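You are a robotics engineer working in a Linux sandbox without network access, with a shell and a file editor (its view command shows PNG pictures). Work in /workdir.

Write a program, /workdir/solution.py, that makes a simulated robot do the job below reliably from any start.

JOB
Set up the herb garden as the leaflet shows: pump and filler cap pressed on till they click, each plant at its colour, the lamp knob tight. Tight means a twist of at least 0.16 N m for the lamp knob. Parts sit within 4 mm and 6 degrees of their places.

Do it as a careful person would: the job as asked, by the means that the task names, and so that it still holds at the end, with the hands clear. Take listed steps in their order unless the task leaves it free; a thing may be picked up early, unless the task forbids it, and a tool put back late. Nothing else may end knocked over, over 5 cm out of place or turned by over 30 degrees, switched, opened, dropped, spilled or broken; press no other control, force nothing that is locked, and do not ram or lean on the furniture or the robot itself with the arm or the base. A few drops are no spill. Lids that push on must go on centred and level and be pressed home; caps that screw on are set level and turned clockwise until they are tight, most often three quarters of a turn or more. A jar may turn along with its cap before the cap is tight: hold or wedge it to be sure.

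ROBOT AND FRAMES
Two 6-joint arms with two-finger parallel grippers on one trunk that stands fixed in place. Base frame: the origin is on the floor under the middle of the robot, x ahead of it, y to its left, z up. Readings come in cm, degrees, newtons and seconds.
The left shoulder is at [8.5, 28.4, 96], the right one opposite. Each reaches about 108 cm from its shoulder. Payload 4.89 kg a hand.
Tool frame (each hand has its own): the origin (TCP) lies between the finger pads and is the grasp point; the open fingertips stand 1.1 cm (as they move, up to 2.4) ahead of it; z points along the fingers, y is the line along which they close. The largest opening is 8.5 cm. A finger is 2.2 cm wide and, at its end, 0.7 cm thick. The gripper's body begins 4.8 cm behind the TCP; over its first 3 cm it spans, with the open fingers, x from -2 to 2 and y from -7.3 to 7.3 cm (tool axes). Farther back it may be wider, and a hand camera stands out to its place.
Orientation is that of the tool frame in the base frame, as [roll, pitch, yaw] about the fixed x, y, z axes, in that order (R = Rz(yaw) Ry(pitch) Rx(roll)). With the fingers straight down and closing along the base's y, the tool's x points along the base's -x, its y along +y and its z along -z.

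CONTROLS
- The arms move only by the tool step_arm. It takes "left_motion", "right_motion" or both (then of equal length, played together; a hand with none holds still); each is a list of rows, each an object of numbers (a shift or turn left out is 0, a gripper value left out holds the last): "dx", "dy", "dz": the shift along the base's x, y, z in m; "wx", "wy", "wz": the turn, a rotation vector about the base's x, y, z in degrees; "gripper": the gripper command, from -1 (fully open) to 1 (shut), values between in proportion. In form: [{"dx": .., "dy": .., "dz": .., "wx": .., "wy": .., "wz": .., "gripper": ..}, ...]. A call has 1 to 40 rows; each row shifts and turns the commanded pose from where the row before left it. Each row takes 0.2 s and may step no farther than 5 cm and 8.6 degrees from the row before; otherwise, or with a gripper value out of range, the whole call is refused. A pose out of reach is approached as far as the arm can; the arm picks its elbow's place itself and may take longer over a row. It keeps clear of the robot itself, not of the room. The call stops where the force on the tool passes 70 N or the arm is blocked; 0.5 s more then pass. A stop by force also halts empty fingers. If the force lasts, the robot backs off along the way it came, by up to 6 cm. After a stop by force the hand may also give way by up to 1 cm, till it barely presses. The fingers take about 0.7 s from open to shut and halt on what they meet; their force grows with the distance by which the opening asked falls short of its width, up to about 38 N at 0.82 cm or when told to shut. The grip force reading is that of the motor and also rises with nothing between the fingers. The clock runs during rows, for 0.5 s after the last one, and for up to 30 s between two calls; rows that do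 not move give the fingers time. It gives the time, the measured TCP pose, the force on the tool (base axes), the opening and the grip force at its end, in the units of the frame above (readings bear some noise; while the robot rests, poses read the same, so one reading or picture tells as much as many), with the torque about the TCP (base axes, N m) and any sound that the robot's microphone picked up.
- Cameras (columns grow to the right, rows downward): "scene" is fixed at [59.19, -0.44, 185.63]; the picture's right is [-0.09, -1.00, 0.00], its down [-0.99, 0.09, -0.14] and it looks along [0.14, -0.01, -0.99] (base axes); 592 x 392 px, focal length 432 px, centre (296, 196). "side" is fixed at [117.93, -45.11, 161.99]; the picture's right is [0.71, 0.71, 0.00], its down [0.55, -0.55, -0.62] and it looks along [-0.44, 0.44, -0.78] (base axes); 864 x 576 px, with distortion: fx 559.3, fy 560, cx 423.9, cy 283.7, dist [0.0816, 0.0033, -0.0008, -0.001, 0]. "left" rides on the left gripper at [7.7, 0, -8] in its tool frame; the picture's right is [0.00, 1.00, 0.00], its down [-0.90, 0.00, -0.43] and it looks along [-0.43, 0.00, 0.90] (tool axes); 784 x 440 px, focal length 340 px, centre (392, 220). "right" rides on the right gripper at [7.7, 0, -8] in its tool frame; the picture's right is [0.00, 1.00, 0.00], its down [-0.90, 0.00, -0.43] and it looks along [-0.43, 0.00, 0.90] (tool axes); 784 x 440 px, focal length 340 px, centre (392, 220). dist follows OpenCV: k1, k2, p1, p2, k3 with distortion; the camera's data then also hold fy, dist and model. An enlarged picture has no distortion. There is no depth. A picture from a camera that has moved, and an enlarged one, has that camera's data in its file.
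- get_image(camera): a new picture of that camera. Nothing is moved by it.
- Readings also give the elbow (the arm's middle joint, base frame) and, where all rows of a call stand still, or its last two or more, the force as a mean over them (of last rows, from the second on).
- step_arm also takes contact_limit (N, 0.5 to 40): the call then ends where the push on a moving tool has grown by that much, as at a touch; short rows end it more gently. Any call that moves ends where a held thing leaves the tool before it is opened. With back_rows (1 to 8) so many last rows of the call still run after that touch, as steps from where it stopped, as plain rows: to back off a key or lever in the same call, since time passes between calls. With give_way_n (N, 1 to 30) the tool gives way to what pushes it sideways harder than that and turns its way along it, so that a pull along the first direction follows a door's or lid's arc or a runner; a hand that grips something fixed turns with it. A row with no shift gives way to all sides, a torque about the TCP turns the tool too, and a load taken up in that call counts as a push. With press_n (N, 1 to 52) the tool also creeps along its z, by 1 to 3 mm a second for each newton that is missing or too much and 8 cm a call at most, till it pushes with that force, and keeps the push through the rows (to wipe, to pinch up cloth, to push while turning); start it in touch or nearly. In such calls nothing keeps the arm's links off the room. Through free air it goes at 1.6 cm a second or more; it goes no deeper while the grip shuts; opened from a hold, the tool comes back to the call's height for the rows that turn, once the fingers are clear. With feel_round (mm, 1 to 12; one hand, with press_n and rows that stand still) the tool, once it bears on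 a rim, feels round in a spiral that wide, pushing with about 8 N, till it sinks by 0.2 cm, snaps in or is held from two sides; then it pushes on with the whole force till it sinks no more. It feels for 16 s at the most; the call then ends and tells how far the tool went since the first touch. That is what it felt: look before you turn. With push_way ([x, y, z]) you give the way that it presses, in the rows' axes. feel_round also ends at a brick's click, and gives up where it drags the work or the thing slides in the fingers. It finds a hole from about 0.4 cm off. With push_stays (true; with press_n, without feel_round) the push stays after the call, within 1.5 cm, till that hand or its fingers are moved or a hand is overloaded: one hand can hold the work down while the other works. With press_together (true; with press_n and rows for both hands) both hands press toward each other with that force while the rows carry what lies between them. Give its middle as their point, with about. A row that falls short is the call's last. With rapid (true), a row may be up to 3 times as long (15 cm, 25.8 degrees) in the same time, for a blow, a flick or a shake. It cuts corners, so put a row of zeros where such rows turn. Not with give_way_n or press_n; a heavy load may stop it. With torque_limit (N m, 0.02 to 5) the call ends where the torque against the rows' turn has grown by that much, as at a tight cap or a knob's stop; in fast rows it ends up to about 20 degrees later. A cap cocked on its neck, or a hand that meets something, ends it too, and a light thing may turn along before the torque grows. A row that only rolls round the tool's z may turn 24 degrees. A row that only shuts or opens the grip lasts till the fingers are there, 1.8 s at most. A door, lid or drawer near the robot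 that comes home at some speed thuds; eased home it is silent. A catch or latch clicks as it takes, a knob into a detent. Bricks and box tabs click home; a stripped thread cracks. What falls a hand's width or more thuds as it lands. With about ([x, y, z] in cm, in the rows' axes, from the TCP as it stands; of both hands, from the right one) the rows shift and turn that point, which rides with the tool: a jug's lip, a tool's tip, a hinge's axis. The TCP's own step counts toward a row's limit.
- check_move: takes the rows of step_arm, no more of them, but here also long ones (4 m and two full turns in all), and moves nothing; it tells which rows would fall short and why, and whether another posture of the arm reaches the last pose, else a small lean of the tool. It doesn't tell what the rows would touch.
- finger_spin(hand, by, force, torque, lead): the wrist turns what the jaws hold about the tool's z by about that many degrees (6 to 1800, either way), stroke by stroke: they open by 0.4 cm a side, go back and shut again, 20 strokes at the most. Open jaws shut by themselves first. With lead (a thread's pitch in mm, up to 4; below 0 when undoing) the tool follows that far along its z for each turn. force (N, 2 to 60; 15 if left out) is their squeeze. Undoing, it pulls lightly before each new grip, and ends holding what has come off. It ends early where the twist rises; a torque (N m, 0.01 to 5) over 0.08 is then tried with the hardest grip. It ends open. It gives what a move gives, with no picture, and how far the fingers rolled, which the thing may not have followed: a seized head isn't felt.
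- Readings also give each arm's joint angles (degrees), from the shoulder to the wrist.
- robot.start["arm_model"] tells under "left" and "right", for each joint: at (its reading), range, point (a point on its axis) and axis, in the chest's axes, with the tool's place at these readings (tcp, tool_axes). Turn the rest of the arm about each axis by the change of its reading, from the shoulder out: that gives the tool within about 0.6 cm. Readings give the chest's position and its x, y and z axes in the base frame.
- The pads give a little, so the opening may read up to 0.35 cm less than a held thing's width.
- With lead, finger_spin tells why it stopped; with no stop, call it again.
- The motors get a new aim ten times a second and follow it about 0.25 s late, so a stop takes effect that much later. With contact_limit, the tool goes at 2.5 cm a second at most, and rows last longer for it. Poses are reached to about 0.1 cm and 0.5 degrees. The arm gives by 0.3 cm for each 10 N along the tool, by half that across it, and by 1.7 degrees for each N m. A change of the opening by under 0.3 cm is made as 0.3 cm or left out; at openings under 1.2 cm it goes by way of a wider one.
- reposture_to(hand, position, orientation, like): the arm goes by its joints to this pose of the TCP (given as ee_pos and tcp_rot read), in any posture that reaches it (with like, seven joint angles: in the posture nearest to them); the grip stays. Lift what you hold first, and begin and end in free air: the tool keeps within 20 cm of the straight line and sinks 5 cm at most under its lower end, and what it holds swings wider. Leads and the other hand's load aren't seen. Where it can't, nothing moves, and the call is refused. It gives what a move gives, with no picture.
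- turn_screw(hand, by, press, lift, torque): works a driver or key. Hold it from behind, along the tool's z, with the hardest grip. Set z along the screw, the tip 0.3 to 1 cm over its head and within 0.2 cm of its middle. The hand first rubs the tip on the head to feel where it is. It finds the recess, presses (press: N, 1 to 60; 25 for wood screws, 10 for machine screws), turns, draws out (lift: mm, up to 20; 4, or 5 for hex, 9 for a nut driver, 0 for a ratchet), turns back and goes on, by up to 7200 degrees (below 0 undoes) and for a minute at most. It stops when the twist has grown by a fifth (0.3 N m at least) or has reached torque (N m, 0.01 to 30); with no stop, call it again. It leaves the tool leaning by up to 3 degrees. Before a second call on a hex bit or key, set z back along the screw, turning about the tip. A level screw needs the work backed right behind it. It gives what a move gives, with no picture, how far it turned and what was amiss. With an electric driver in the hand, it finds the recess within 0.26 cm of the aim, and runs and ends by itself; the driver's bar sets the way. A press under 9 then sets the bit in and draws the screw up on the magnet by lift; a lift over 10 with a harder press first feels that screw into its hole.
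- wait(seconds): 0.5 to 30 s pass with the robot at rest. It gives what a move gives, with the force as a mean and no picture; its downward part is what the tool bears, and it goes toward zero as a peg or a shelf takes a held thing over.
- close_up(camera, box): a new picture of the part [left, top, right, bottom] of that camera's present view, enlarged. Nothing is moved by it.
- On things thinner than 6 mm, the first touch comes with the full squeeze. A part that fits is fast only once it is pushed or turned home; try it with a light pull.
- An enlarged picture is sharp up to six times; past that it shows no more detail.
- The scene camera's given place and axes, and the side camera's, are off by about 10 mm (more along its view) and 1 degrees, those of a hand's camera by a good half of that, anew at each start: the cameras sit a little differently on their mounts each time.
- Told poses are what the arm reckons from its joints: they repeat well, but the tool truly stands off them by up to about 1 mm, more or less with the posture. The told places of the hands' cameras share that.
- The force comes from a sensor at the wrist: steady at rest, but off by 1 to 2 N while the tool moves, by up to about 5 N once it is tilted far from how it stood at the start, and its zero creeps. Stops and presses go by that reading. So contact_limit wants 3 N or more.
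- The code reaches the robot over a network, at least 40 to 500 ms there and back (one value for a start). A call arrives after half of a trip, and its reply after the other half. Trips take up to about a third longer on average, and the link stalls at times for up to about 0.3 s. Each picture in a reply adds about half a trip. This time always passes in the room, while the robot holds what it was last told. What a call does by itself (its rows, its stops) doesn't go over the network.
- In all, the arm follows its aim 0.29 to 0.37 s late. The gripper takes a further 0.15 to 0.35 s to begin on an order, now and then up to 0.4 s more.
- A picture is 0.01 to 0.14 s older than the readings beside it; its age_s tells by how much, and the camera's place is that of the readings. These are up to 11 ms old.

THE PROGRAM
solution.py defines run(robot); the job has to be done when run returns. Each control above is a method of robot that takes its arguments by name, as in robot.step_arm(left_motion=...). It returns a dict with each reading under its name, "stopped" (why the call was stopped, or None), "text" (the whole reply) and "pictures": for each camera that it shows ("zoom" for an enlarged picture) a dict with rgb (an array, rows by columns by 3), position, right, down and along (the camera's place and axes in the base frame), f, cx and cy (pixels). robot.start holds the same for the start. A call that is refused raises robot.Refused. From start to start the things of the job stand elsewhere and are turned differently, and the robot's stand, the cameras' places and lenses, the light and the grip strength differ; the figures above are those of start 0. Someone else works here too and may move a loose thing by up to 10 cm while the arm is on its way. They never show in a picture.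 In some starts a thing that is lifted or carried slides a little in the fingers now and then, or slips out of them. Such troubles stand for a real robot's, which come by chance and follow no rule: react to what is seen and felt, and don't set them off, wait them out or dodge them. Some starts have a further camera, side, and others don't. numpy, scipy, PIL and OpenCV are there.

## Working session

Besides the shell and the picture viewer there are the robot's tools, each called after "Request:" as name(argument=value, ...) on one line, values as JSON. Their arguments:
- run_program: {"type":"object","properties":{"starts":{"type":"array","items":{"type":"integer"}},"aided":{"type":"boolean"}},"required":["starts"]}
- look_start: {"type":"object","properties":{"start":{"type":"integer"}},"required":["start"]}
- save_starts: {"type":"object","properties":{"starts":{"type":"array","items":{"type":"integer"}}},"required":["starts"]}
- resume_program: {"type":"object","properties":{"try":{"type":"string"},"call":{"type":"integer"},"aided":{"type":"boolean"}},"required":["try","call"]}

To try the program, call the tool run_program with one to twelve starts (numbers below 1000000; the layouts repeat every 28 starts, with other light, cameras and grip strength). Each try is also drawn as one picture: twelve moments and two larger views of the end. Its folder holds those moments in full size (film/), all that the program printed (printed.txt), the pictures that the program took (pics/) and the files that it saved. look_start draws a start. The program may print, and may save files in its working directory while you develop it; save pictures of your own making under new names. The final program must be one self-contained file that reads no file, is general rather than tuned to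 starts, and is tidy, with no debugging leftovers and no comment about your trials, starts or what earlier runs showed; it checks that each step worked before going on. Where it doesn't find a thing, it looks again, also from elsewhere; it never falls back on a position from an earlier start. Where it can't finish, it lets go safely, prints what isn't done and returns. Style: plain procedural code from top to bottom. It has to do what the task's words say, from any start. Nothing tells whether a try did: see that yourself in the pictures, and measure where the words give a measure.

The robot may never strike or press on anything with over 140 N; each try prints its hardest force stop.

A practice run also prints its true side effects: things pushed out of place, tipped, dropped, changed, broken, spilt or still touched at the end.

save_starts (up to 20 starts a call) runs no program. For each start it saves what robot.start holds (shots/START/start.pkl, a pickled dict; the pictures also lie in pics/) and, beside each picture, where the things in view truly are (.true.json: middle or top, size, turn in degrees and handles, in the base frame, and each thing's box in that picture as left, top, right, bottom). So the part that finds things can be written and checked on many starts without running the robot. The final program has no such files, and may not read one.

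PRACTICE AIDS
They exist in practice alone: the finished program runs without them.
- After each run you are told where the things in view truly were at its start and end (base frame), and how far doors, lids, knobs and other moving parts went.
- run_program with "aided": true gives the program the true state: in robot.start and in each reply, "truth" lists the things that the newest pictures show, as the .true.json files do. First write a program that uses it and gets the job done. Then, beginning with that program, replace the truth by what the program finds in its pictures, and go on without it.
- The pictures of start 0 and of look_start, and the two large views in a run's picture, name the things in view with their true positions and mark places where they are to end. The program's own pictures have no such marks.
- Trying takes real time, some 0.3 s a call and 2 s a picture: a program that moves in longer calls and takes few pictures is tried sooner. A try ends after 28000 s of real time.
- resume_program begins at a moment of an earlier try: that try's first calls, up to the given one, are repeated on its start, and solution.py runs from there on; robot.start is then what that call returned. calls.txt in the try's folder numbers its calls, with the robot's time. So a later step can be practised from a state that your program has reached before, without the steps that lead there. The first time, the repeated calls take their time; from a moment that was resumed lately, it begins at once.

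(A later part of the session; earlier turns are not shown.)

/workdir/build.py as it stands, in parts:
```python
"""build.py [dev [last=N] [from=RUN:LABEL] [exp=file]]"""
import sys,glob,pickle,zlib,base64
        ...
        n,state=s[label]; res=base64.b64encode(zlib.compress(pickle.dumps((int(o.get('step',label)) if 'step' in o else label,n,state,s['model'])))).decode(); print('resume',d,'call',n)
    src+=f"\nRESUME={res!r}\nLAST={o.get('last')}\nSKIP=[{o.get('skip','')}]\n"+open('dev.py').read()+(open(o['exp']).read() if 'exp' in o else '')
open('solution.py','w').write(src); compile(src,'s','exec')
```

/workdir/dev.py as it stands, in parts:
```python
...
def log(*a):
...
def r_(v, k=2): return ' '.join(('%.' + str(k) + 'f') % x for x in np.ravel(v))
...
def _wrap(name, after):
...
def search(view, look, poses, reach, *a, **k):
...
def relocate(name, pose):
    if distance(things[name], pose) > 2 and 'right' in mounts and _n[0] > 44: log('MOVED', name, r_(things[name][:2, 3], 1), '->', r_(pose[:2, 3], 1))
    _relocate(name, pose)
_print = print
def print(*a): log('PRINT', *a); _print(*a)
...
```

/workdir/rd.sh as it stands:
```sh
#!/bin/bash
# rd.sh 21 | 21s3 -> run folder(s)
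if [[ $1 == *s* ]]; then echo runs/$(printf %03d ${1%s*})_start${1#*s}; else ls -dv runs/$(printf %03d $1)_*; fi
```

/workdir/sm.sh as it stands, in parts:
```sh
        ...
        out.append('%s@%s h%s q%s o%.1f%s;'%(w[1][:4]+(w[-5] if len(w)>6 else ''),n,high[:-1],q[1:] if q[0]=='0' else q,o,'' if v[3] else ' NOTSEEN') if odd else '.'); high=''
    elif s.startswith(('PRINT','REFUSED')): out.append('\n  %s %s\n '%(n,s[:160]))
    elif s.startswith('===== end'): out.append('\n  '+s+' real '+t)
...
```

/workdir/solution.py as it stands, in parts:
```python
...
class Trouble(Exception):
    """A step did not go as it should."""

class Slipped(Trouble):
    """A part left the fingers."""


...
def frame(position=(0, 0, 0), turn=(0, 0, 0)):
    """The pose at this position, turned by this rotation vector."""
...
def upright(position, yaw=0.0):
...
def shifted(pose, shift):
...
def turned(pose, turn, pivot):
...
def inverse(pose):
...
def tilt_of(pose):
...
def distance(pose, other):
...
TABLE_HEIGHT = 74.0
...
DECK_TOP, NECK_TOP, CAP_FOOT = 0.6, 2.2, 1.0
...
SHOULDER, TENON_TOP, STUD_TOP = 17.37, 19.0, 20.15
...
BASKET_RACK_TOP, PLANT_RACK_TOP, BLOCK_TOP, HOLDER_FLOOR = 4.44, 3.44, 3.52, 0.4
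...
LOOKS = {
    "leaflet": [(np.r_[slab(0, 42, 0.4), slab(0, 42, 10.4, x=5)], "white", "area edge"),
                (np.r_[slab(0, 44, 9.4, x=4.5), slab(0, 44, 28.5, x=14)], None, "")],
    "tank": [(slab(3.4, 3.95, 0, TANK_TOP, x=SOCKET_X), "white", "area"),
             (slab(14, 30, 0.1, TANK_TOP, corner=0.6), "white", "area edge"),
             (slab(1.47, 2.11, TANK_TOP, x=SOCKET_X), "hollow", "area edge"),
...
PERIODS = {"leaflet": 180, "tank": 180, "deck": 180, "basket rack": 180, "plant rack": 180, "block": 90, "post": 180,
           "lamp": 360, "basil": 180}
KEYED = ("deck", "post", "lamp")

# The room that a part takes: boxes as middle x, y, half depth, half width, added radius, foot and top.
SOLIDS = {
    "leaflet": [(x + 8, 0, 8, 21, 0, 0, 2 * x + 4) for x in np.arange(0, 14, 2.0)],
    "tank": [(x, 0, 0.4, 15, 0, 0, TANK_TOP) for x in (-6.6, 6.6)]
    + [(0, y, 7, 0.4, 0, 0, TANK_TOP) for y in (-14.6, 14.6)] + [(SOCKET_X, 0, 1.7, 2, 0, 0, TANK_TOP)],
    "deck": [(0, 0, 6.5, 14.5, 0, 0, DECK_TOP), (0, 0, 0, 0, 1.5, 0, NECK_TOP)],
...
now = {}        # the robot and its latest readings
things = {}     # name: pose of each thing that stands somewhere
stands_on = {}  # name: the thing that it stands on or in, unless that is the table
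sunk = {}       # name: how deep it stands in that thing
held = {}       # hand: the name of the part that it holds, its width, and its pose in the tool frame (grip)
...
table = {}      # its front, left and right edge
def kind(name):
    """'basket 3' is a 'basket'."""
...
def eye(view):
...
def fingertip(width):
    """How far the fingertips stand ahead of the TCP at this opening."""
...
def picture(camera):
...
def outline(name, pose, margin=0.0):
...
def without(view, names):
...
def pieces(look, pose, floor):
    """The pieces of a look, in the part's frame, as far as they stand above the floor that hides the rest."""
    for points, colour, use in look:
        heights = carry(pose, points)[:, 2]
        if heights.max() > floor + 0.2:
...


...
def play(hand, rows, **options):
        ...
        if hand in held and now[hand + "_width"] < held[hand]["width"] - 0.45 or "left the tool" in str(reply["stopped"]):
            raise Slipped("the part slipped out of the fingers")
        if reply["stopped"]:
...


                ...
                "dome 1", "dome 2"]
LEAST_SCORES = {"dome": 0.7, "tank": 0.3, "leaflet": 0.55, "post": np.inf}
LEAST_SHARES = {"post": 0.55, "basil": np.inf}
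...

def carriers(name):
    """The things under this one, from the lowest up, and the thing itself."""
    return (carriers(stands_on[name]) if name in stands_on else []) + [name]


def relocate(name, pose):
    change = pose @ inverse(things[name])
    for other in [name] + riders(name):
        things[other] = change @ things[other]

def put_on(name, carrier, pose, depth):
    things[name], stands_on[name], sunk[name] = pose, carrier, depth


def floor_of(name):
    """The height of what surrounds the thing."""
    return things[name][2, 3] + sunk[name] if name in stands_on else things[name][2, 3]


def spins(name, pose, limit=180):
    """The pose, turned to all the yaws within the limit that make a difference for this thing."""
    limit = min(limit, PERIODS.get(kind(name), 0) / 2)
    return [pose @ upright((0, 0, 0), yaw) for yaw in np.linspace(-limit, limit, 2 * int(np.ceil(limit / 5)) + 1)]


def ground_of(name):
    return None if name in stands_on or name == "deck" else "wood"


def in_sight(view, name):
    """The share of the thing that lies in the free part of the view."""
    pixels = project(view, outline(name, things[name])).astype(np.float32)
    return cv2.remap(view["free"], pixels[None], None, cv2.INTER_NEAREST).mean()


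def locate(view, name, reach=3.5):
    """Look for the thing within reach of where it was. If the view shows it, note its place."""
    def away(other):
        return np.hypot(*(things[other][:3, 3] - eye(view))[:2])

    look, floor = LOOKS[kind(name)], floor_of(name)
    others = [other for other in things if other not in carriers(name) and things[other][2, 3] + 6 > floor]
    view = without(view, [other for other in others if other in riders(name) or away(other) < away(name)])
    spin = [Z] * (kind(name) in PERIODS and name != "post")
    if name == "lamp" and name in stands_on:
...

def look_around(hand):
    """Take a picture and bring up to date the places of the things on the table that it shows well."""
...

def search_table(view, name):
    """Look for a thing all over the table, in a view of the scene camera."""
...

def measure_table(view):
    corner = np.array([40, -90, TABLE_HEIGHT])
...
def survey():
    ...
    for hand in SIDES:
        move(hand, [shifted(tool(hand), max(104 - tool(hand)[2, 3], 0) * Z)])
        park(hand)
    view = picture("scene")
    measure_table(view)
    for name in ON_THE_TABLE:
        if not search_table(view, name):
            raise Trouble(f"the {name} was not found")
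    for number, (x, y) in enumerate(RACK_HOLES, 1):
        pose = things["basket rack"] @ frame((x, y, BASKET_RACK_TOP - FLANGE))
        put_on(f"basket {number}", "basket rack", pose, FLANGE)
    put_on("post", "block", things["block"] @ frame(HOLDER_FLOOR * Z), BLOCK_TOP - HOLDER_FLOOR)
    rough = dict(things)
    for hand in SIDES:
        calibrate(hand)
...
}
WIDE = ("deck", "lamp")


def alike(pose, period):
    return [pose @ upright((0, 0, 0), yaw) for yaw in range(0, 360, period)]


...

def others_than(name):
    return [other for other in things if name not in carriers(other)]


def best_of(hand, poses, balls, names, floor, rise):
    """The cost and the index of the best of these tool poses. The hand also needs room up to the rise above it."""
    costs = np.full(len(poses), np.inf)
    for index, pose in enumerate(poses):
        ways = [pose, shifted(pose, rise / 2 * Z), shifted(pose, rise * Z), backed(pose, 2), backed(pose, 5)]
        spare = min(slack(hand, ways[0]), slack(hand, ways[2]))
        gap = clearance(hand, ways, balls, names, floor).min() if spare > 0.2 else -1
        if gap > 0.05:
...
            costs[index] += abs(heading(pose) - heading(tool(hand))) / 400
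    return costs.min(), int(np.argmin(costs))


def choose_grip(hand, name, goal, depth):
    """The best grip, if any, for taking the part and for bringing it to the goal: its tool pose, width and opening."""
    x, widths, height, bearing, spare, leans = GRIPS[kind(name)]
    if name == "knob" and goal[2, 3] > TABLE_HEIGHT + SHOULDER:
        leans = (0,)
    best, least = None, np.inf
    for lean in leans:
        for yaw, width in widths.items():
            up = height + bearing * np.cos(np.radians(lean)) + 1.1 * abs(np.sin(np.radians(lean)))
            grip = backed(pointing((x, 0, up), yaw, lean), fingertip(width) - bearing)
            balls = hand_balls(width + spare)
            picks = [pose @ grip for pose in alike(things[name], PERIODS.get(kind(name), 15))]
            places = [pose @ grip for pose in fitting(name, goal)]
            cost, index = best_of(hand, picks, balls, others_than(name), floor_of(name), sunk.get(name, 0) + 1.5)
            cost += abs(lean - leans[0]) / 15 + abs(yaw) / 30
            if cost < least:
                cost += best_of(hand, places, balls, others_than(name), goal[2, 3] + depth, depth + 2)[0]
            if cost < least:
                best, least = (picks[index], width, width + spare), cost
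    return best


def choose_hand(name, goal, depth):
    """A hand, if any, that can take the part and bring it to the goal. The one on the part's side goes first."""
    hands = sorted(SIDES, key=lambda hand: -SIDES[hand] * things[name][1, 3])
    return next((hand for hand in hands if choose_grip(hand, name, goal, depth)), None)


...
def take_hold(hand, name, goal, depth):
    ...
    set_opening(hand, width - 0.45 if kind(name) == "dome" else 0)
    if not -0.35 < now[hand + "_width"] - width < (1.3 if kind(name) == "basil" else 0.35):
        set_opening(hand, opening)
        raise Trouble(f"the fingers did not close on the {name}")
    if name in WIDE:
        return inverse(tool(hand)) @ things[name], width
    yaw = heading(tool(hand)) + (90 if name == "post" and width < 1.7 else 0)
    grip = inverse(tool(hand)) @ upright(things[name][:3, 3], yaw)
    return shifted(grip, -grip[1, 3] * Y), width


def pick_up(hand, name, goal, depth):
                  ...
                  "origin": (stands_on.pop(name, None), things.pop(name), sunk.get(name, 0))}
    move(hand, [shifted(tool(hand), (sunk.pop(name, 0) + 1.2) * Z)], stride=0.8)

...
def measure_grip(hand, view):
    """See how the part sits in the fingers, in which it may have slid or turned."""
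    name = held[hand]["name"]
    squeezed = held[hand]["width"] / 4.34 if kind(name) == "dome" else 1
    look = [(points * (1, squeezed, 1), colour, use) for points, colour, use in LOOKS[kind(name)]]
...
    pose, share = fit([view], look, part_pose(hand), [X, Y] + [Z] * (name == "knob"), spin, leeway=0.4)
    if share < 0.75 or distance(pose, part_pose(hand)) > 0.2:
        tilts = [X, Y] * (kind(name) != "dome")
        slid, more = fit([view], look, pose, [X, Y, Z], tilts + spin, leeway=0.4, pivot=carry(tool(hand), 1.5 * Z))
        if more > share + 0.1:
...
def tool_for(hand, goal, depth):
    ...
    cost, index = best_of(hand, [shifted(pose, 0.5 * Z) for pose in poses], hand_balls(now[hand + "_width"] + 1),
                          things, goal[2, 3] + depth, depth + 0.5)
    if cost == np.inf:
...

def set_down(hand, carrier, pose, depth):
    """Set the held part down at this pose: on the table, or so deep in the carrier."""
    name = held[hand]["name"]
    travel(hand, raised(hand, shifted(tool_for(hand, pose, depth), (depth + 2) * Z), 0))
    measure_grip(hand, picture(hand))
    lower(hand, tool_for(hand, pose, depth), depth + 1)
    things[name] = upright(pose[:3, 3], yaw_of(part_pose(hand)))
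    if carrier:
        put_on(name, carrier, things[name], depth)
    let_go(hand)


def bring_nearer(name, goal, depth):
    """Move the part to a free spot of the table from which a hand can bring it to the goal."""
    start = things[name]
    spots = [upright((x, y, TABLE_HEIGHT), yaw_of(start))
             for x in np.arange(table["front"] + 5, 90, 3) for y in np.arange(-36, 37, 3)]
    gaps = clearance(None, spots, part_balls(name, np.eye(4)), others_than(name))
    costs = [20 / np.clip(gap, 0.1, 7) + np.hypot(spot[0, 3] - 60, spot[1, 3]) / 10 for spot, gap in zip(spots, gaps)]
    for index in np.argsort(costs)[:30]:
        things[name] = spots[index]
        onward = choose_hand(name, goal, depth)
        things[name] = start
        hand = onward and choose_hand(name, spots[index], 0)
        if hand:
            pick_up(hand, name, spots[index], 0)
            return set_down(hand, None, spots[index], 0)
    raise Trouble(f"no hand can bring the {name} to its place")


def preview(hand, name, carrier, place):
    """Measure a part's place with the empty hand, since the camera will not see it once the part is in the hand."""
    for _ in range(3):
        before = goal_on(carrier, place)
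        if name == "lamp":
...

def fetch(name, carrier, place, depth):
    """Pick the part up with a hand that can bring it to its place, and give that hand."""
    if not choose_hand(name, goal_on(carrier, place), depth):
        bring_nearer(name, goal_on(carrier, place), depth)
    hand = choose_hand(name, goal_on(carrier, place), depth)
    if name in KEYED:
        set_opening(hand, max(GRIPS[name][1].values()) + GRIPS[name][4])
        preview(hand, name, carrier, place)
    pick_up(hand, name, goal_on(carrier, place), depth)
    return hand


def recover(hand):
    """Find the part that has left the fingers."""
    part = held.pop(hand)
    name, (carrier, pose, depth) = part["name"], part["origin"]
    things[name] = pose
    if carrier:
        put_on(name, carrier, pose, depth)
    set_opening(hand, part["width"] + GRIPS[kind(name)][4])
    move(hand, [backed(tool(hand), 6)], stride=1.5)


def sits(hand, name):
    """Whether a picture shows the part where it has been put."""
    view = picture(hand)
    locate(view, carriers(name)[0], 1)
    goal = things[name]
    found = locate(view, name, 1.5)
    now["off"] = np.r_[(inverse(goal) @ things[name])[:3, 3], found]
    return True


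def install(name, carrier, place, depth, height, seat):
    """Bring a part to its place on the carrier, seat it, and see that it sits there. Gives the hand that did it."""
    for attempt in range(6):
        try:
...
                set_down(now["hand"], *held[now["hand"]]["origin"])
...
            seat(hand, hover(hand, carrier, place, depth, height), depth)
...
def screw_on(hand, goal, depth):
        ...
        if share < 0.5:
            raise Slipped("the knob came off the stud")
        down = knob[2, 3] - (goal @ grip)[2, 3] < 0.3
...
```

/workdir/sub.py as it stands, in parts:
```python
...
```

View /workdir/v/a.png

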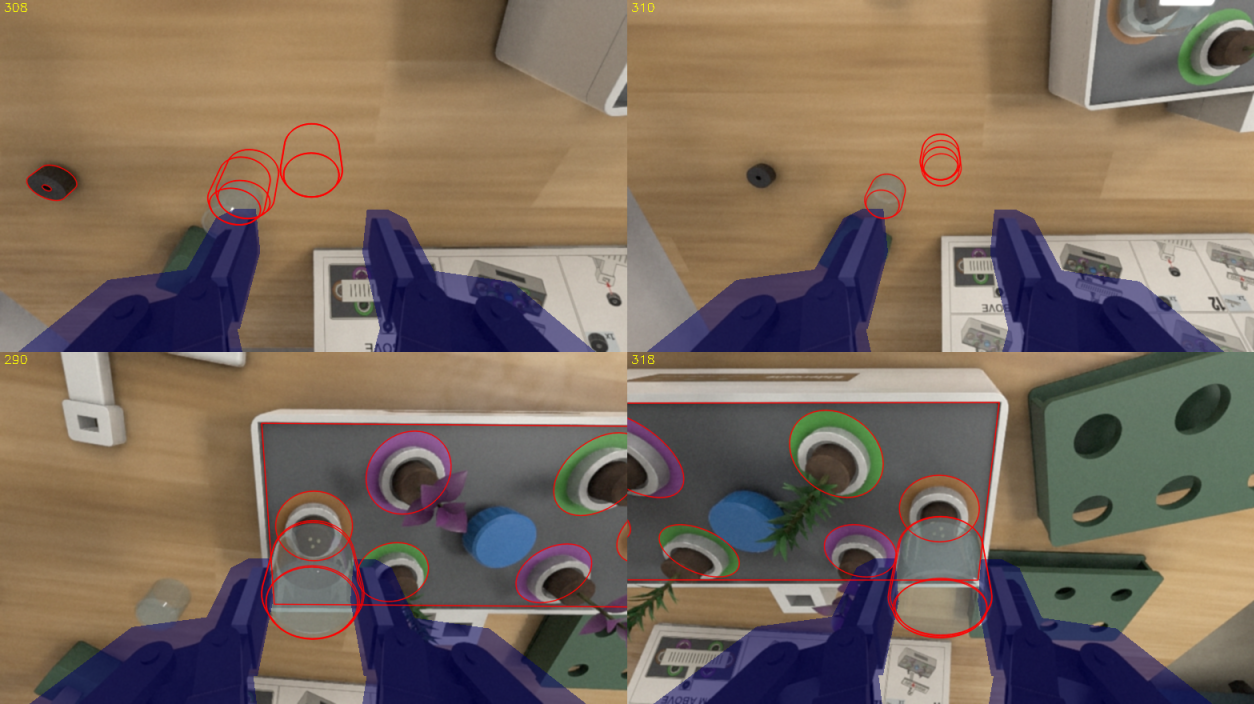

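```bash
cd /workdir; cat > /tmp/ed.py <<'EOF'
from sub import *
sub(A,'''class Slipped(Trouble):
    """A part left the fingers."""
''','''class Lost(Trouble):
    """A part left the fingers, or is not where it should be."""
''')
sub(A,'''KEYED = ("deck", "post", "lamp")
''','''KEYED = ("deck", "post", "lamp")

# How a part that has fallen over may lie: its tilt, its roll, and the height of its origin.
RESTS = {"pump": [(90, 0, 1.8)], "cap": [(180, 0, 1.47), (90, 0, 1.83)], "basket": [(79.4, 0, 1.03), (180, 0, 4.8)],
         "seed plug": [(88, 0, 0.9)], "rosemary": [(88, 0, 0.9)], "basil": [(85, 45, 0.8), (85, 135, 0.8)],
         "dome": [(180, 0, 3.7), (90, 0, 2.17)], "post": [(90, 0, 0.71), (90, 90, 1.0)], "knob": [(90, 0, 1.38)]}
''')
sub(A,'sunk = {}       # name: how deep it stands in that thing','sunk = {}       # name: how far its origin lies under the surface round it')
sub(B,'''    for points, colour, use in look:
        heights = carry''','''    for points, colour, use in look[::-1] if tilt_of(pose) > 135 else look:
        heights = carry''')
sub(C,'raise Slipped("the part slipped out of the fingers")','raise Lost("it slipped out of the fingers")')
# ---- finding
sub(D,'''def carriers(name):
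    """The things under this one, from the lowest up, and the thing itself."""
    return (carriers(stands_on[name]) if name in stands_on else []) + [name]
''','''def carriers(name):
    """The things under this one, from the lowest up, and the thing itself."""
    return (carriers(stands_on[name]) if name in stands_on else []) + [name]


def others_than(name):
    return [other for other in things if name not in carriers(other)]
''')
sub(E,'''def others_than(name):
    return [other for other in things if name not in carriers(other)]


''','')
s=open(D).read(); a=s.index('def put_on('); b=s.index('def ground_of(')
s=s[:a]+'''def put_on(name, carrier, pose, depth):
    """Note that the thing stands at this pose, so deep in the carrier or, with none, on the table."""
    things[name], stands_on[name], sunk[name] = pose, carrier, depth
    if not carrier:
        del stands_on[name]


def floor_of(name):
    """The height of the surface round the thing."""
    return things[name][2, 3] + sunk.get(name, 0)


def fallen(pose):
    return tilt_of(pose) > 40


def resting(name, spot):
    """The poses in which a part may rest on this spot, upright or fallen over."""
    return [frame(spot + height * Z, tilt * Y) @ frame(turn=roll * Z)
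            for tilt, roll, height in [(0, 0, 0)] + RESTS.get(kind(name), [])]


def middle_of(name, pose):
    return outline(name, pose).mean(axis=0)


def spins(name, pose, limit=180):
    """The pose, turned to all the yaws within the limit that make a difference for this thing."""
    limit = min(limit, 180 if 40 < tilt_of(pose) < 140 else PERIODS.get(kind(name), 0) / 2)
    pivot = middle_of(name, pose) if fallen(pose) else pose[:3, 3]
    return [turned(pose, yaw * Z, pivot) for yaw in np.linspace(-limit, limit, 2 * int(np.ceil(limit / 5)) + 1)]


'''+s[b:]
a=s.index('def locate('); b=s.index('def look_around(')
s=s[:a]+'''def view_of(view, name, everything=False):
    """The view without what may hide the thing or be taken for it, or without everything else that is known."""
    def away(other):
        return np.hypot(*(things[other][:3, 3] - eye(view))[:2])

    others = [other for other in things if other not in carriers(name) and things[other][2, 3] + 6 > floor_of(name)]
    return without(view, [other for other in others if everything or other in riders(name) or away(other) < away(name)])


def locate(view, name, reach=3.5):
    """Look for the thing within reach of where it was. If the view shows it, note its place."""
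    look, floor, before, clear = LOOKS[kind(name)], floor_of(name), things[name], view_of(view, name)
    turns = [Z] * (kind(name) in PERIODS and name != "post" or fallen(before))
    if name == "lamp" and name in stands_on:
        turns.append(before[:3, 1])
    pose, share = fit([clear], look, before, [X, Y], turns, floor)
    if share < LEAST_SHARES.get(kind(name), 0.8):
        poses = spins(name, before, 180 if reach > 5 or kind(name) == "basil" and not fallen(before) else 10)
        score, pose = search(view_of(view, name, reach > 5), look, poses, (reach, reach), floor, ground_of(name))[0]
        pose, share = fit([clear], look, pose, [X, Y], turns, floor)
        if share < (0.7 if score < LEAST_SCORES.get(kind(name), 0.35) else 0.3 * (view["camera"] in mounts)):
            return False
    relocate(name, pose)
    return True


'''+s[b:]
a=s.index('def search_table('); b=s.index('def measure_table(')
s=s[:a]+'''def lookouts():
    """Views of the table from one place after another: first the scene camera's, then those of the hands."""
    for hand in SIDES:
        park(hand)
    yield picture("scene")
    for hand in SIDES:
        for x, y in ((72, 10), (72, 35), (90, 35), (90, 10)):
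            look_at(hand, np.array([x, SIDES[hand] * y, TABLE_HEIGHT]), 40)
            yield picture(hand)


def search_table(view, name, rests=1):
    """The place on the table, if any, where the view shows the thing best, in the first so many ways of resting."""
    look = LOOKS["full rack" if name == "basket rack" and name not in things else kind(name)]
    view, found = without(view, others_than(name)), []
    for pose in resting(name, np.array([105 if name == "leaflet" else 90, 0, TABLE_HEIGHT]))[:rests]:
        poses = spins(name, pose, 20 if name == "leaflet" else 180)
        found += search(view, look, poses, (35, 60), TABLE_HEIGHT, None if name == "deck" else "wood", count=3)
    score, pose = max(found, key=lambda entry: entry[0])
    return pose if score > min(LEAST_SCORES.get(kind(name), 0.35), 0.7) else None


def find(hand, name, view):
    """Find the thing in this view, or else from farther off and from other sides, or else all over the table."""
    if locate(view, name) or name not in stands_on and locate(view, name, 13):
        return view
    for yaw in (0, 50, -50):
        look_at(hand, middle_of(name, things[name]), 32, yaw)
        view = picture(hand)
        if locate(view, name) or name not in stands_on and locate(view, name, 15):
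            return view
    if kind(name) in RESTS:
        raise Lost("it is not where it was")
    for view in lookouts():
        pose = search_table(view, name)
        if pose is not None:
            look_at(hand, pose[:3, 3], 35)
            relocate(name, shifted(things[name], (pose - things[name])[:3, 3] * (1, 1, 0)))
            view = picture(hand)
            if locate(view, name, 15):
                return view
    raise Trouble(f"the {name} was not found")


def find_fallen(hand, name, spot, homes):
    """Look for a part near the spot: in one of its homes, or on the table or on top of something, any way up."""
    views = []
    for yaw in (-35, 35):
        look_at(hand, spot, 32, yaw)
        views.append(look_around(hand))
    options = list(homes)
    for support in [None] + [other for other in things if kind(other) in TOPS and other not in riders(name)]:
        level = things[support][2, 3] + TOPS[support] if support else TABLE_HEIGHT
        if not support or np.hypot(*(things[support][:2, 3] - spot[:2])) < 25:
            options += [(support, pose, level - pose[2, 3]) for pose in resting(name, np.r_[spot[:2], level])]
    found = []
    for view in views:
        for carrier, pose, depth in options:
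            put_on(name, carrier, shifted(pose, (spot - middle_of(name, pose)) * (1, 1, 0) * fallen(pose)), depth)
            if locate(view, name, 2) or locate(view, name, 15):
                floor = floor_of(name)
                pose, share = fit([view_of(each, name) for each in views], LOOKS[kind(name)], things[name], [X, Y, Z],
                                  [X, Y, Z], floor - 0.5 * (depth <= 0), 0.8, middle_of(name, things[name]))
                found.append((share, carrier, pose, floor - pose[2, 3]))
    share, *place = max(found, key=lambda entry: entry[0], default=(0, *options[0]))
    put_on(name, *place)
    return share > 0.55


'''+s[b:]
open(D,'w').write(s)
sub(D,'''LEAST_SCORES = {''','''TOPS = {"basket rack": BASKET_RACK_TOP, "plant rack": PLANT_RACK_TOP, "deck": DECK_TOP, "tank": 0.3, "lamp": 1.4}
LEAST_SCORES = {''')
sub(D,'''        move(hand, [shifted(tool(hand), max(104 - tool(hand)[2, 3], 0) * Z)])
        park(hand)
    view = picture("scene")
    measure_table(view)
    for name in ON_THE_TABLE:
        if not search_table(view, name):
            raise Trouble(f"the {name} was not found")
''','''        move(hand, [shifted(tool(hand), max(104 - tool(hand)[2, 3], 0) * Z)])
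    for view in lookouts():
        if not table:
            measure_table(view)
        for name in ON_THE_TABLE:
            pose = None if name in things else search_table(view, name)
            if pose is not None:
                things[name] = pose
        if len(things) == len(ON_THE_TABLE):
            break
    else:
        raise Trouble("not found: " + ", ".join(name for name in ON_THE_TABLE if name not in things))
''')
# ---- handling
sub(E,'''WIDE = ("deck", "lamp")
''','''WIDE = ("deck", "lamp")

# Where along its axis a part that has fallen over can be gripped.
HOLDS = {"pump": (2.0,), "cap": (0.35, 1.1), "basket": (4.35, 2.0), "basil": (4.5,), "rosemary": (4.5,),
         "seed plug": (4.5,), "dome": (1.7,), "post": (13.0,), "knob": (0.35, 1.05)}
''')
s=open(E).read(); a=s.index('def best_of('); b=s.index('def choose_hand(')
s=s[:a]+'''def best_of(hand, poses, balls, names, floor, rise):
    """The cost and the index of the best of these tool poses. The hand also needs room up to the rise above it."""
    costs = np.full(len(poses), np.inf)
    for index, pose in enumerate(poses):
        if pose[2, 2] > -0.4 or abs(pose[2, 1]) > 0.35:
            continue
        ways = [pose, shifted(pose, rise / 2 * Z), shifted(pose, rise * Z), backed(pose, 2), backed(pose, 5)]
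        spare = min(slack(hand, ways[0]), slack(hand, ways[2]))
        gap = clearance(hand, ways, balls, names, floor).min() if spare > 0.2 else -1
        if gap > 0.05:
            costs[index] = 1.5 / min(gap, 2.0) + 0.5 / min(spare, 2.0) + abs(heading(pose)) / 200
            costs[index] += abs(heading(pose) - heading(tool(hand))) / 400 + 10 * abs(pose[2, 1])
    return costs.min(), int(np.argmin(costs))


def grips(name, goal):
    """The ways to grip a part that is to go to the goal: each a cost, the tool's pose in the part's frame, a width."""
    x, widths, height, bearing, _, leans = GRIPS[kind(name)]
    if name == "knob" and goal[2, 3] > TABLE_HEIGHT + SHOULDER:
        leans = (0,)
    elif fallen(things[name]):
        return [(2 * (0.9 - bearing) + abs(abs(lean) % 90 - 45) / 30 + rank,
                 backed(pointing(up * Z, yaw, lean), fingertip(width) - bearing), width)
                for lean in range(-165, 180, 15) for yaw, width in widths.items() if yaw % 90 == 0
                for rank, up in enumerate(HOLDS[kind(name)]) for bearing in (0.9, 0.5, 0.15, -0.2)[:3 + (name == "post")]]
    ups = [height + bearing * np.cos(np.radians(lean)) + 1.1 * np.sin(np.radians(lean)) for lean in leans]
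    return [(abs(lean - leans[0]) / 15 + abs(yaw) / 30,
             backed(pointing((x, 0, up), yaw, lean), fingertip(width) - bearing), width)
            for lean, up in zip(leans, ups) for yaw, width in widths.items()]


def choose_grip(hand, name, goal, depth):
    """The best grip, if any, for taking the part and for bringing it to the goal: its tool pose, width and opening."""
    best, least, others = None, np.inf, others_than(name)
    starts = alike(things[name], 45 if kind(name) == "basil" and fallen(things[name]) else PERIODS.get(kind(name), 15))
    for cost, grip, width in grips(name, goal):
        opening = width + GRIPS[kind(name)][4]
        balls, picks = hand_balls(opening), [pose @ grip for pose in starts]
        more, index = best_of(hand, picks, balls, others, floor_of(name), max(sunk.get(name, 0), 0) + 1.5)
        if cost + more < least:
            places = [pose @ grip for pose in fitting(name, goal)]
            cost += more + best_of(hand, places, balls, others, goal[2, 3] + depth, max(depth, 0) + 2)[0]
            if cost < least:
                best, least = (picks[index], width, opening), cost
    return best


'''+s[b:]
open(E,'w').write(s)
sub(E,'''    if not -0.35 < now[hand + "_width"] - width < (1.3 if kind(name) == "basil" else 0.35):
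''','''    if abs(now[hand + "_width"] - width) > (1.3 if kind(name) == "basil" or fallen(things[name]) else 0.35):
''')
sub(E,'''    if name in WIDE:
        return inverse(tool(hand)) @ things[name], width
    yaw = heading(tool(hand)) + (90 if name == "post" and width < 1.7 else 0)
    grip = inverse(tool(hand)) @ upright(things[name][:3, 3], yaw)
    return shifted(grip, -grip[1, 3] * Y), width
''','''    grip = inverse(tool(hand)) @ things[name]
    if name not in WIDE:
        # The pads bring a slim part to their middle and line it up.
        grip = frame(grip[:3, 3] * (1, 0, 1), np.degrees(np.arctan2(grip[0, 2], grip[2, 2])) * Y)
        grip = grip @ frame(turn=90 * Z * (name == "post" and width < 1.7))
    return grip, width
''')
sub(E,'''    move(hand, [shifted(tool(hand), (sunk.pop(name, 0) + 1.2) * Z)], stride=0.8)''','''    move(hand, [shifted(tool(hand), (max(sunk.pop(name, 0), 0) + 1.2) * Z)], stride=0.8)''')
sub(E,'''    name = held[hand]["name"]
    squeezed = held[hand]["width"] / 4.34 if kind(name) == "dome" else 1
    look = [(points * (1, squeezed, 1), colour, use) for points, colour, use in LOOKS[kind(name)]]
    spin''','''    name = held[hand]["name"]
    if kind(name) == "dome":
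        return
    look, spin''')
sub(E,'look, spin = [Z] * (name in WIDE)','look, spin = LOOKS[kind(name)], [Z] * (name in WIDE)')
sub(E,'''        tilts = [X, Y] * (kind(name) != "dome")
        slid, more = fit([view], look, pose, [X, Y, Z], tilts + spin,''','''        slid, more = fit([view], look, pose, [X, Y, Z], [X, Y] + spin,''')
sub(E,'in which it may have slid or turned."""','in which it may have slid or turned. A clear dome shows too faintly."""')
sub(E,'goal[2, 3] + depth, depth + 0.5)','goal[2, 3] + depth, max(depth, 0) + 0.5)')
s=open(E).read(); a=s.index('def set_down('); b=s.index('def preview(')
s=s[:a]+'''def set_down(hand, carrier, pose, depth):
    """Set the held part down at this pose: on the table, or so deep in the carrier."""
    name = held[hand]["name"]
    travel(hand, raised(hand, shifted(tool_for(hand, pose, depth), (max(depth, 0) + 2.5) * Z), 0))
    measure_grip(hand, picture(hand))
    lower(hand, tool_for(hand, pose, depth), max(depth, 0) + 1.2)
    put_on(name, carrier, pose, depth)
    let_go(hand)


def make_ready(name, goal, depth):
    """Move a part that cannot go straight to the goal to a free spot of the table: nearer, or turned more upright."""
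    start = (stands_on.get(name), things[name], sunk.get(name, 0))
    spots = [upright((x, y, TABLE_HEIGHT)) for x in np.arange(table["front"] + 5, 95, 4) for y in np.arange(-36, 37, 4)]
    gaps = clearance(None, spots, np.array([(0, 0, 1, 0)]), others_than(name))
    costs = [60 / np.clip(gap, 0.1, 12) + np.hypot(spot[0, 3] - 65, spot[1, 3]) / 10 for spot, gap in zip(spots, gaps)]
    spots = [spots[index] for index in np.argsort(costs)[:30]]
    ways = [(spot, goal, depth) for spot in spots if name != "post"]
    if fallen(things[name]):
        ways += [(turned(pose, yaw * Z, middle_of(name, pose)), *((goal, depth) if name == "post" else (spot, 0)))
                 for spot in spots[:12] for pose in resting(name, spot[:3, 3]) if 40 < tilt_of(pose) < 140
                 for yaw in range(0, 360, 45)]
    for pose, onward, onward_depth in ways:
        hand = choose_hand(name, pose, TABLE_HEIGHT - pose[2, 3])
        put_on(name, None, pose, TABLE_HEIGHT - pose[2, 3])
        leads_on = hand and choose_hand(name, onward, onward_depth)
        put_on(name, *start)
        if leads_on:
            pick_up(hand, name, pose, TABLE_HEIGHT - pose[2, 3])
            return set_down(hand, None, pose, TABLE_HEIGHT - pose[2, 3])
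    raise Trouble(f"no hand can bring the {name} to its place")


'''+s[b:]
a=s.index('def fetch(')
s=s[:a]+'''def fetch(name, carrier, place, depth):
    """Pick the part up with a hand that can bring it to its place, and give that hand."""
    for _ in range(4):
        hand = choose_hand(name, goal_on(carrier, place), depth)
        if hand:
            break
        make_ready(name, goal_on(carrier, place), depth)
    if name in KEYED:
        set_opening(hand, max(GRIPS[name][1].values()) + GRIPS[name][4])
        preview(hand, name, carrier, place)
    pick_up(hand, name, goal_on(carrier, place), depth)
    return hand


def back_off(hand):
    move(hand, [raised(hand, tool(hand), tool(hand)[2, 3] + 3)], stride=1.0)


def recover(hand, name, homes):
    """Find a part that has left the fingers or is not where it was."""
    if hand in held:
        carrier, pose, depth = held[hand]["origin"]
        homes = [(carrier, pose, depth)] * (depth > 0) + homes
        things[name] = part_pose(hand)
        let_go(hand)
    spot = np.r_[middle_of(name, things.pop(name))[:2], TABLE_HEIGHT + 3]
    stands_on.pop(name, None)
    set_opening(hand, WIDE_OPEN)
    if find_fallen(hand, name, spot, homes):
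        return
    for view in lookouts():
        pose = search_table(view, name, 3)
        if pose is not None and find_fallen("left" if pose[1, 3] > 0 else "right", name, middle_of(name, pose), homes):
            return
    raise Trouble(f"the {name} was not found again")


def sits(hand, name):
    """Whether a picture shows the part where it has been put."""
    view = picture(hand)
    locate(view, carriers(name)[0], 1)
    goal = things[name]
    found = kind(name) == "dome" or locate(view, name, 1.5)
    now["off"] = np.r_[(inverse(goal) @ things[name])[:3, 3], found]
    return found and distance(goal, things[name]) < 0.9


def install(name, carrier, place, depth, height, seat):
    """Bring a part to its place on the carrier, seat it, and see that it sits there. Gives the hand that did it."""
    for attempt in range(8):
        try:
            if held and (name in KEYED or attempt % 2 == 0):
                set_down(now["hand"], *held[now["hand"]]["origin"])
            hand = now["hand"] if held else fetch(name, carrier, place, depth)
            seat(hand, hover(hand, carrier, place, depth, height), depth)
            put_on(name, carrier, goal_on(carrier, place), depth)
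            let_go(hand)
            if sits(hand, name) or name == "deck":
                return hand
            raise Lost("it is not seen at its place")
        except Lost as trouble:
            print(f"{name}: {trouble}")
            recover(now["hand"], name, [(carrier, goal_on(carrier, place), depth)] * (depth > 0))
            if distance(things[name], goal_on(carrier, place)) < 0.6 and tilt_of(things[name]) < 6 and depth > 0:
                put_on(name, carrier, goal_on(carrier, place), depth)
                return now["hand"]
        except Trouble as trouble:
            print(f"{name}: {trouble}")
            back_off(now["hand"])
    raise Trouble(f"the {name} could not be put in its place")


'''
open(E,'w').write(s)
sub(F,'raise Slipped("the knob came off the stud")','raise Lost("it came off the stud")')
s=open('dev.py').read()
s=s.replace("_print = print","""_play = play
def play(hand, rows, **options):
    name = held[hand]['name'] if hand in held else None
    if name in DROPS and len(rows) > 7 and not options and 'origin' in held[hand] and max(abs(r.get('dx', 0)) + abs(r.get('dy', 0)) + abs(r.get('dz', 0)) for r in rows) > 0.015:
        k = int(DROPS.pop(name) * (len(rows) - 3)); log('DROP', name, 'row', k, 'of', len(rows))
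        rows = rows[:k + 2]; rows[max(k - 2, 0)]['gripper'] = float(np.clip(1 - 2 * (now[hand + '_width'] + 0.9) / 8.5, -1, 1))
        command('step_arm', **{hand + '_motion': rows}); raise Lost('dropped for practice')
    return _play(hand, rows, **options)
_wrap('find_fallen', lambda r, h, name, *a: log('FALLEN', name, r, stands_on.get(name), 'mid', r_(middle_of(name, things[name]), 1), 'tilt %.0f' % tilt_of(things[name]), 'floor %.1f' % floor_of(name)))
_print = print""")
s=s.replace("and _n[0] > 44: log('MOVED'","and _n[0] > 44 and name != 'deck' and 'find_fallen' not in [f.name for f in traceback.extract_stack()]: log('MOVED'")
open('dev.py','w').write(s)
s=open('build.py').read()
s=s.replace("""SKIP=[{o.get('skip','')}]\\n\"""","""SKIP=[{o.get('skip','')}]\\nDROPS={ {k.replace('_',' '):float(v) for k,v in (x.split(':') for x in o.get('drop','').split(',') if x)} }\\n\"""")
open('build.py','w').write(s)
s=open('sm.sh').read()
s=s.replace("s.startswith(('PRINT','REFUSED'))","s.startswith(('PRINT','REFUSED','FALLEN','DROP')) or s.startswith('TRUTH') and int(s.split()[-1])>20"); open('sm.sh','w').write(s)
EOF
python3 /tmp/ed.py; grep -n "Slipped\|bring_nearer" src/* dev.py; python3 build.py dev drop=pump:.3,cap:.3,basket_1:.15,basket_2:.4,basket_3:.6,basket_4:.9,dome_1:.3; grep -n "^DROPS" solution.py
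```

```text
1421:DROPS={'pump': 0.3, 'cap': 0.3, 'basket 1': 0.15, 'basket 2': 0.4, 'basket 3': 0.6, 'basket 4': 0.9, 'dome 1': 0.3}
```

```bash
cd /workdir && ls && wc -l src/*.py && cat build.py && cat sub.py && cat sm.sh lg.sh
```

```text
build.py
cal4.pkl
dev.py
devlib.py
e1.py
e2.py
e3.py
e4.py
e5.py
e6.py
e7.py
gs.py
layouts.pkl
lg.sh
m0.pkl
m1.py
m2.py
m3.py
m4.py
m5.py
m6.py
mont.py
p1.txt
p2.txt
pics
plan0.py
plan1.py
qs.py
rd.sh
runs
shots
show.py
sm.sh
sol_dev23.py
solution.py
src
start0
sub.py
t1.py
t10.py
t11.py
t2.py
t3.py
t4.py
t5.py
t6.py
t7.py
t8.py
t9.py
v
vis0.py
x1.py
  213 src/a_shapes.py
  255 src/b_vision.py
  185 src/c_motion.py
  272 src/d_find.py
  326 src/e_handle.py
  165 src/f_steps.py
 1416 total
"""build.py [dev [last=N] [from=RUN:LABEL] [exp=file]]"""
import sys,glob,pickle,zlib,base64
src=''.join(open(f).read() for f in sorted(glob.glob('src/*.py')))
if len(sys.argv)>1:
    o=dict(a.split('=') for a in sys.argv[2:]); res=''
    if 'from' in o:
        run,label=o['from'].split(':'); d=__import__('subprocess').getoutput('./rd.sh '+run); s=pickle.load(open(d+'/saved.pkl','rb'))
        label=int(label) if label.isdigit() else label
        n,state=s[label]; res=base64.b64encode(zlib.compress(pickle.dumps((int(o.get('step',label)) if 'step' in o else label,n,state,s['model'])))).decode(); print('resume',d,'call',n)
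    src+=f"\nRESUME={res!r}\nLAST={o.get('last')}\nSKIP=[{o.get('skip','')}]\nDROPS={ {k.replace('_',' '):float(v) for k,v in (x.split(':') for x in o.get('drop','').split(',') if x)} }\n"+open('dev.py').read()+(open(o['exp']).read() if 'exp' in o else '')
open('solution.py','w').write(src); compile(src,'s','exec')
def sub(f,a,b):
    s=open(f).read(); assert s.count(a)==1,(f,a,s.count(a)); open(f,'w').write(s.replace(a,b))
A,B,C,D,E,F='src/a_shapes.py','src/b_vision.py','src/c_motion.py','src/d_find.py','src/e_handle.py','src/f_steps.py'
#!/bin/bash
# sm.sh RUN... : short summary of a run
for d in $(for r in "$@"; do ./rd.sh $r; done); do echo "== $d"
python3 - $d/log.txt <<'PY'
import sys,re
L=open(sys.argv[1]).read().split('\n'); out=[]; high=''; q=''; hold=''
for l in L:
    m=re.match(r'\[(\d+) (\d+)\] *(.*)',l)
    if not m:
        if l.strip() and 'Error' in l or 'Trouble' in l or 'Slipped' in l: out.append('\n  !! '+l[:200])
        continue
    n,t,s=m.groups()
    if s.startswith('lower'): high+=s.split()[-1]+','
    elif s.startswith('fit'): q=re.search(r' q([\d.]+)',s).group(1)
    elif s.startswith('MOVED') or 'thud' in s or 'crack' in s or 'STOP' in s.upper() and 'as was asked' not in s and 'twist at' not in s and 'it sank and bears' not in s: out.append('\n  %s %s\n '%(n,s[:60] if s[0]=='M' else s[:30]+'..'+s[-110:]))
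    elif s.startswith('HOLD'): hold=' '.join(s.split()[-6:-4])
    elif s.startswith('INSTALLED'):
        w=s.split(); v=[float(x) for x in w[-4:]]
        o=(v[0]**2+v[1]**2)**.5; hs=[float(x) for x in high[:-1].split(',') if x]; odd=len(hs)!=1 or not -.15<hs[0]<.3 and not (w[1]=='knob' and .45<hs[0]<.8) or o>.45 or not v[3]
        out.append('%s@%s h%s q%s o%.1f%s;'%(w[1][:4]+(w[-5] if len(w)>6 else ''),n,high[:-1],q[1:] if q[0]=='0' else q,o,'' if v[3] else ' NOTSEEN') if odd else '.'); high=''
    elif s.startswith(('PRINT','REFUSED','FALLEN','DROP')) or s.startswith('TRUTH') and int(s.split()[-1])>20: out.append('\n  %s %s\n '%(n,s[:160]))
    elif s.startswith('===== end'): out.append('\n  '+s+' real '+t)
print(' '.join(out))
PY
done
#!/bin/bash
# lg.sh RUN from to : log lines between call numbers
awk -v a=$2 -v b=$3 '{ if (match($0,/^\[[0-9]+/)) n=substr($0,2,RLENGTH-1)+0; if (n>=a && n<=b) print }' $(./rd.sh $1)/log.txt | sed -e 's/^\[\([0-9]*\) [0-9]*\] */\1 /' -e 's/ 74.00 / /' -e 's/ y0.0 t0.0)/)/' -e 's/ t0.0)/)/' -e 's/stopped in row/STOP/' -e 's/ hand): the force on the tool changed by/)/' | cut -c1-${4:-150}
```

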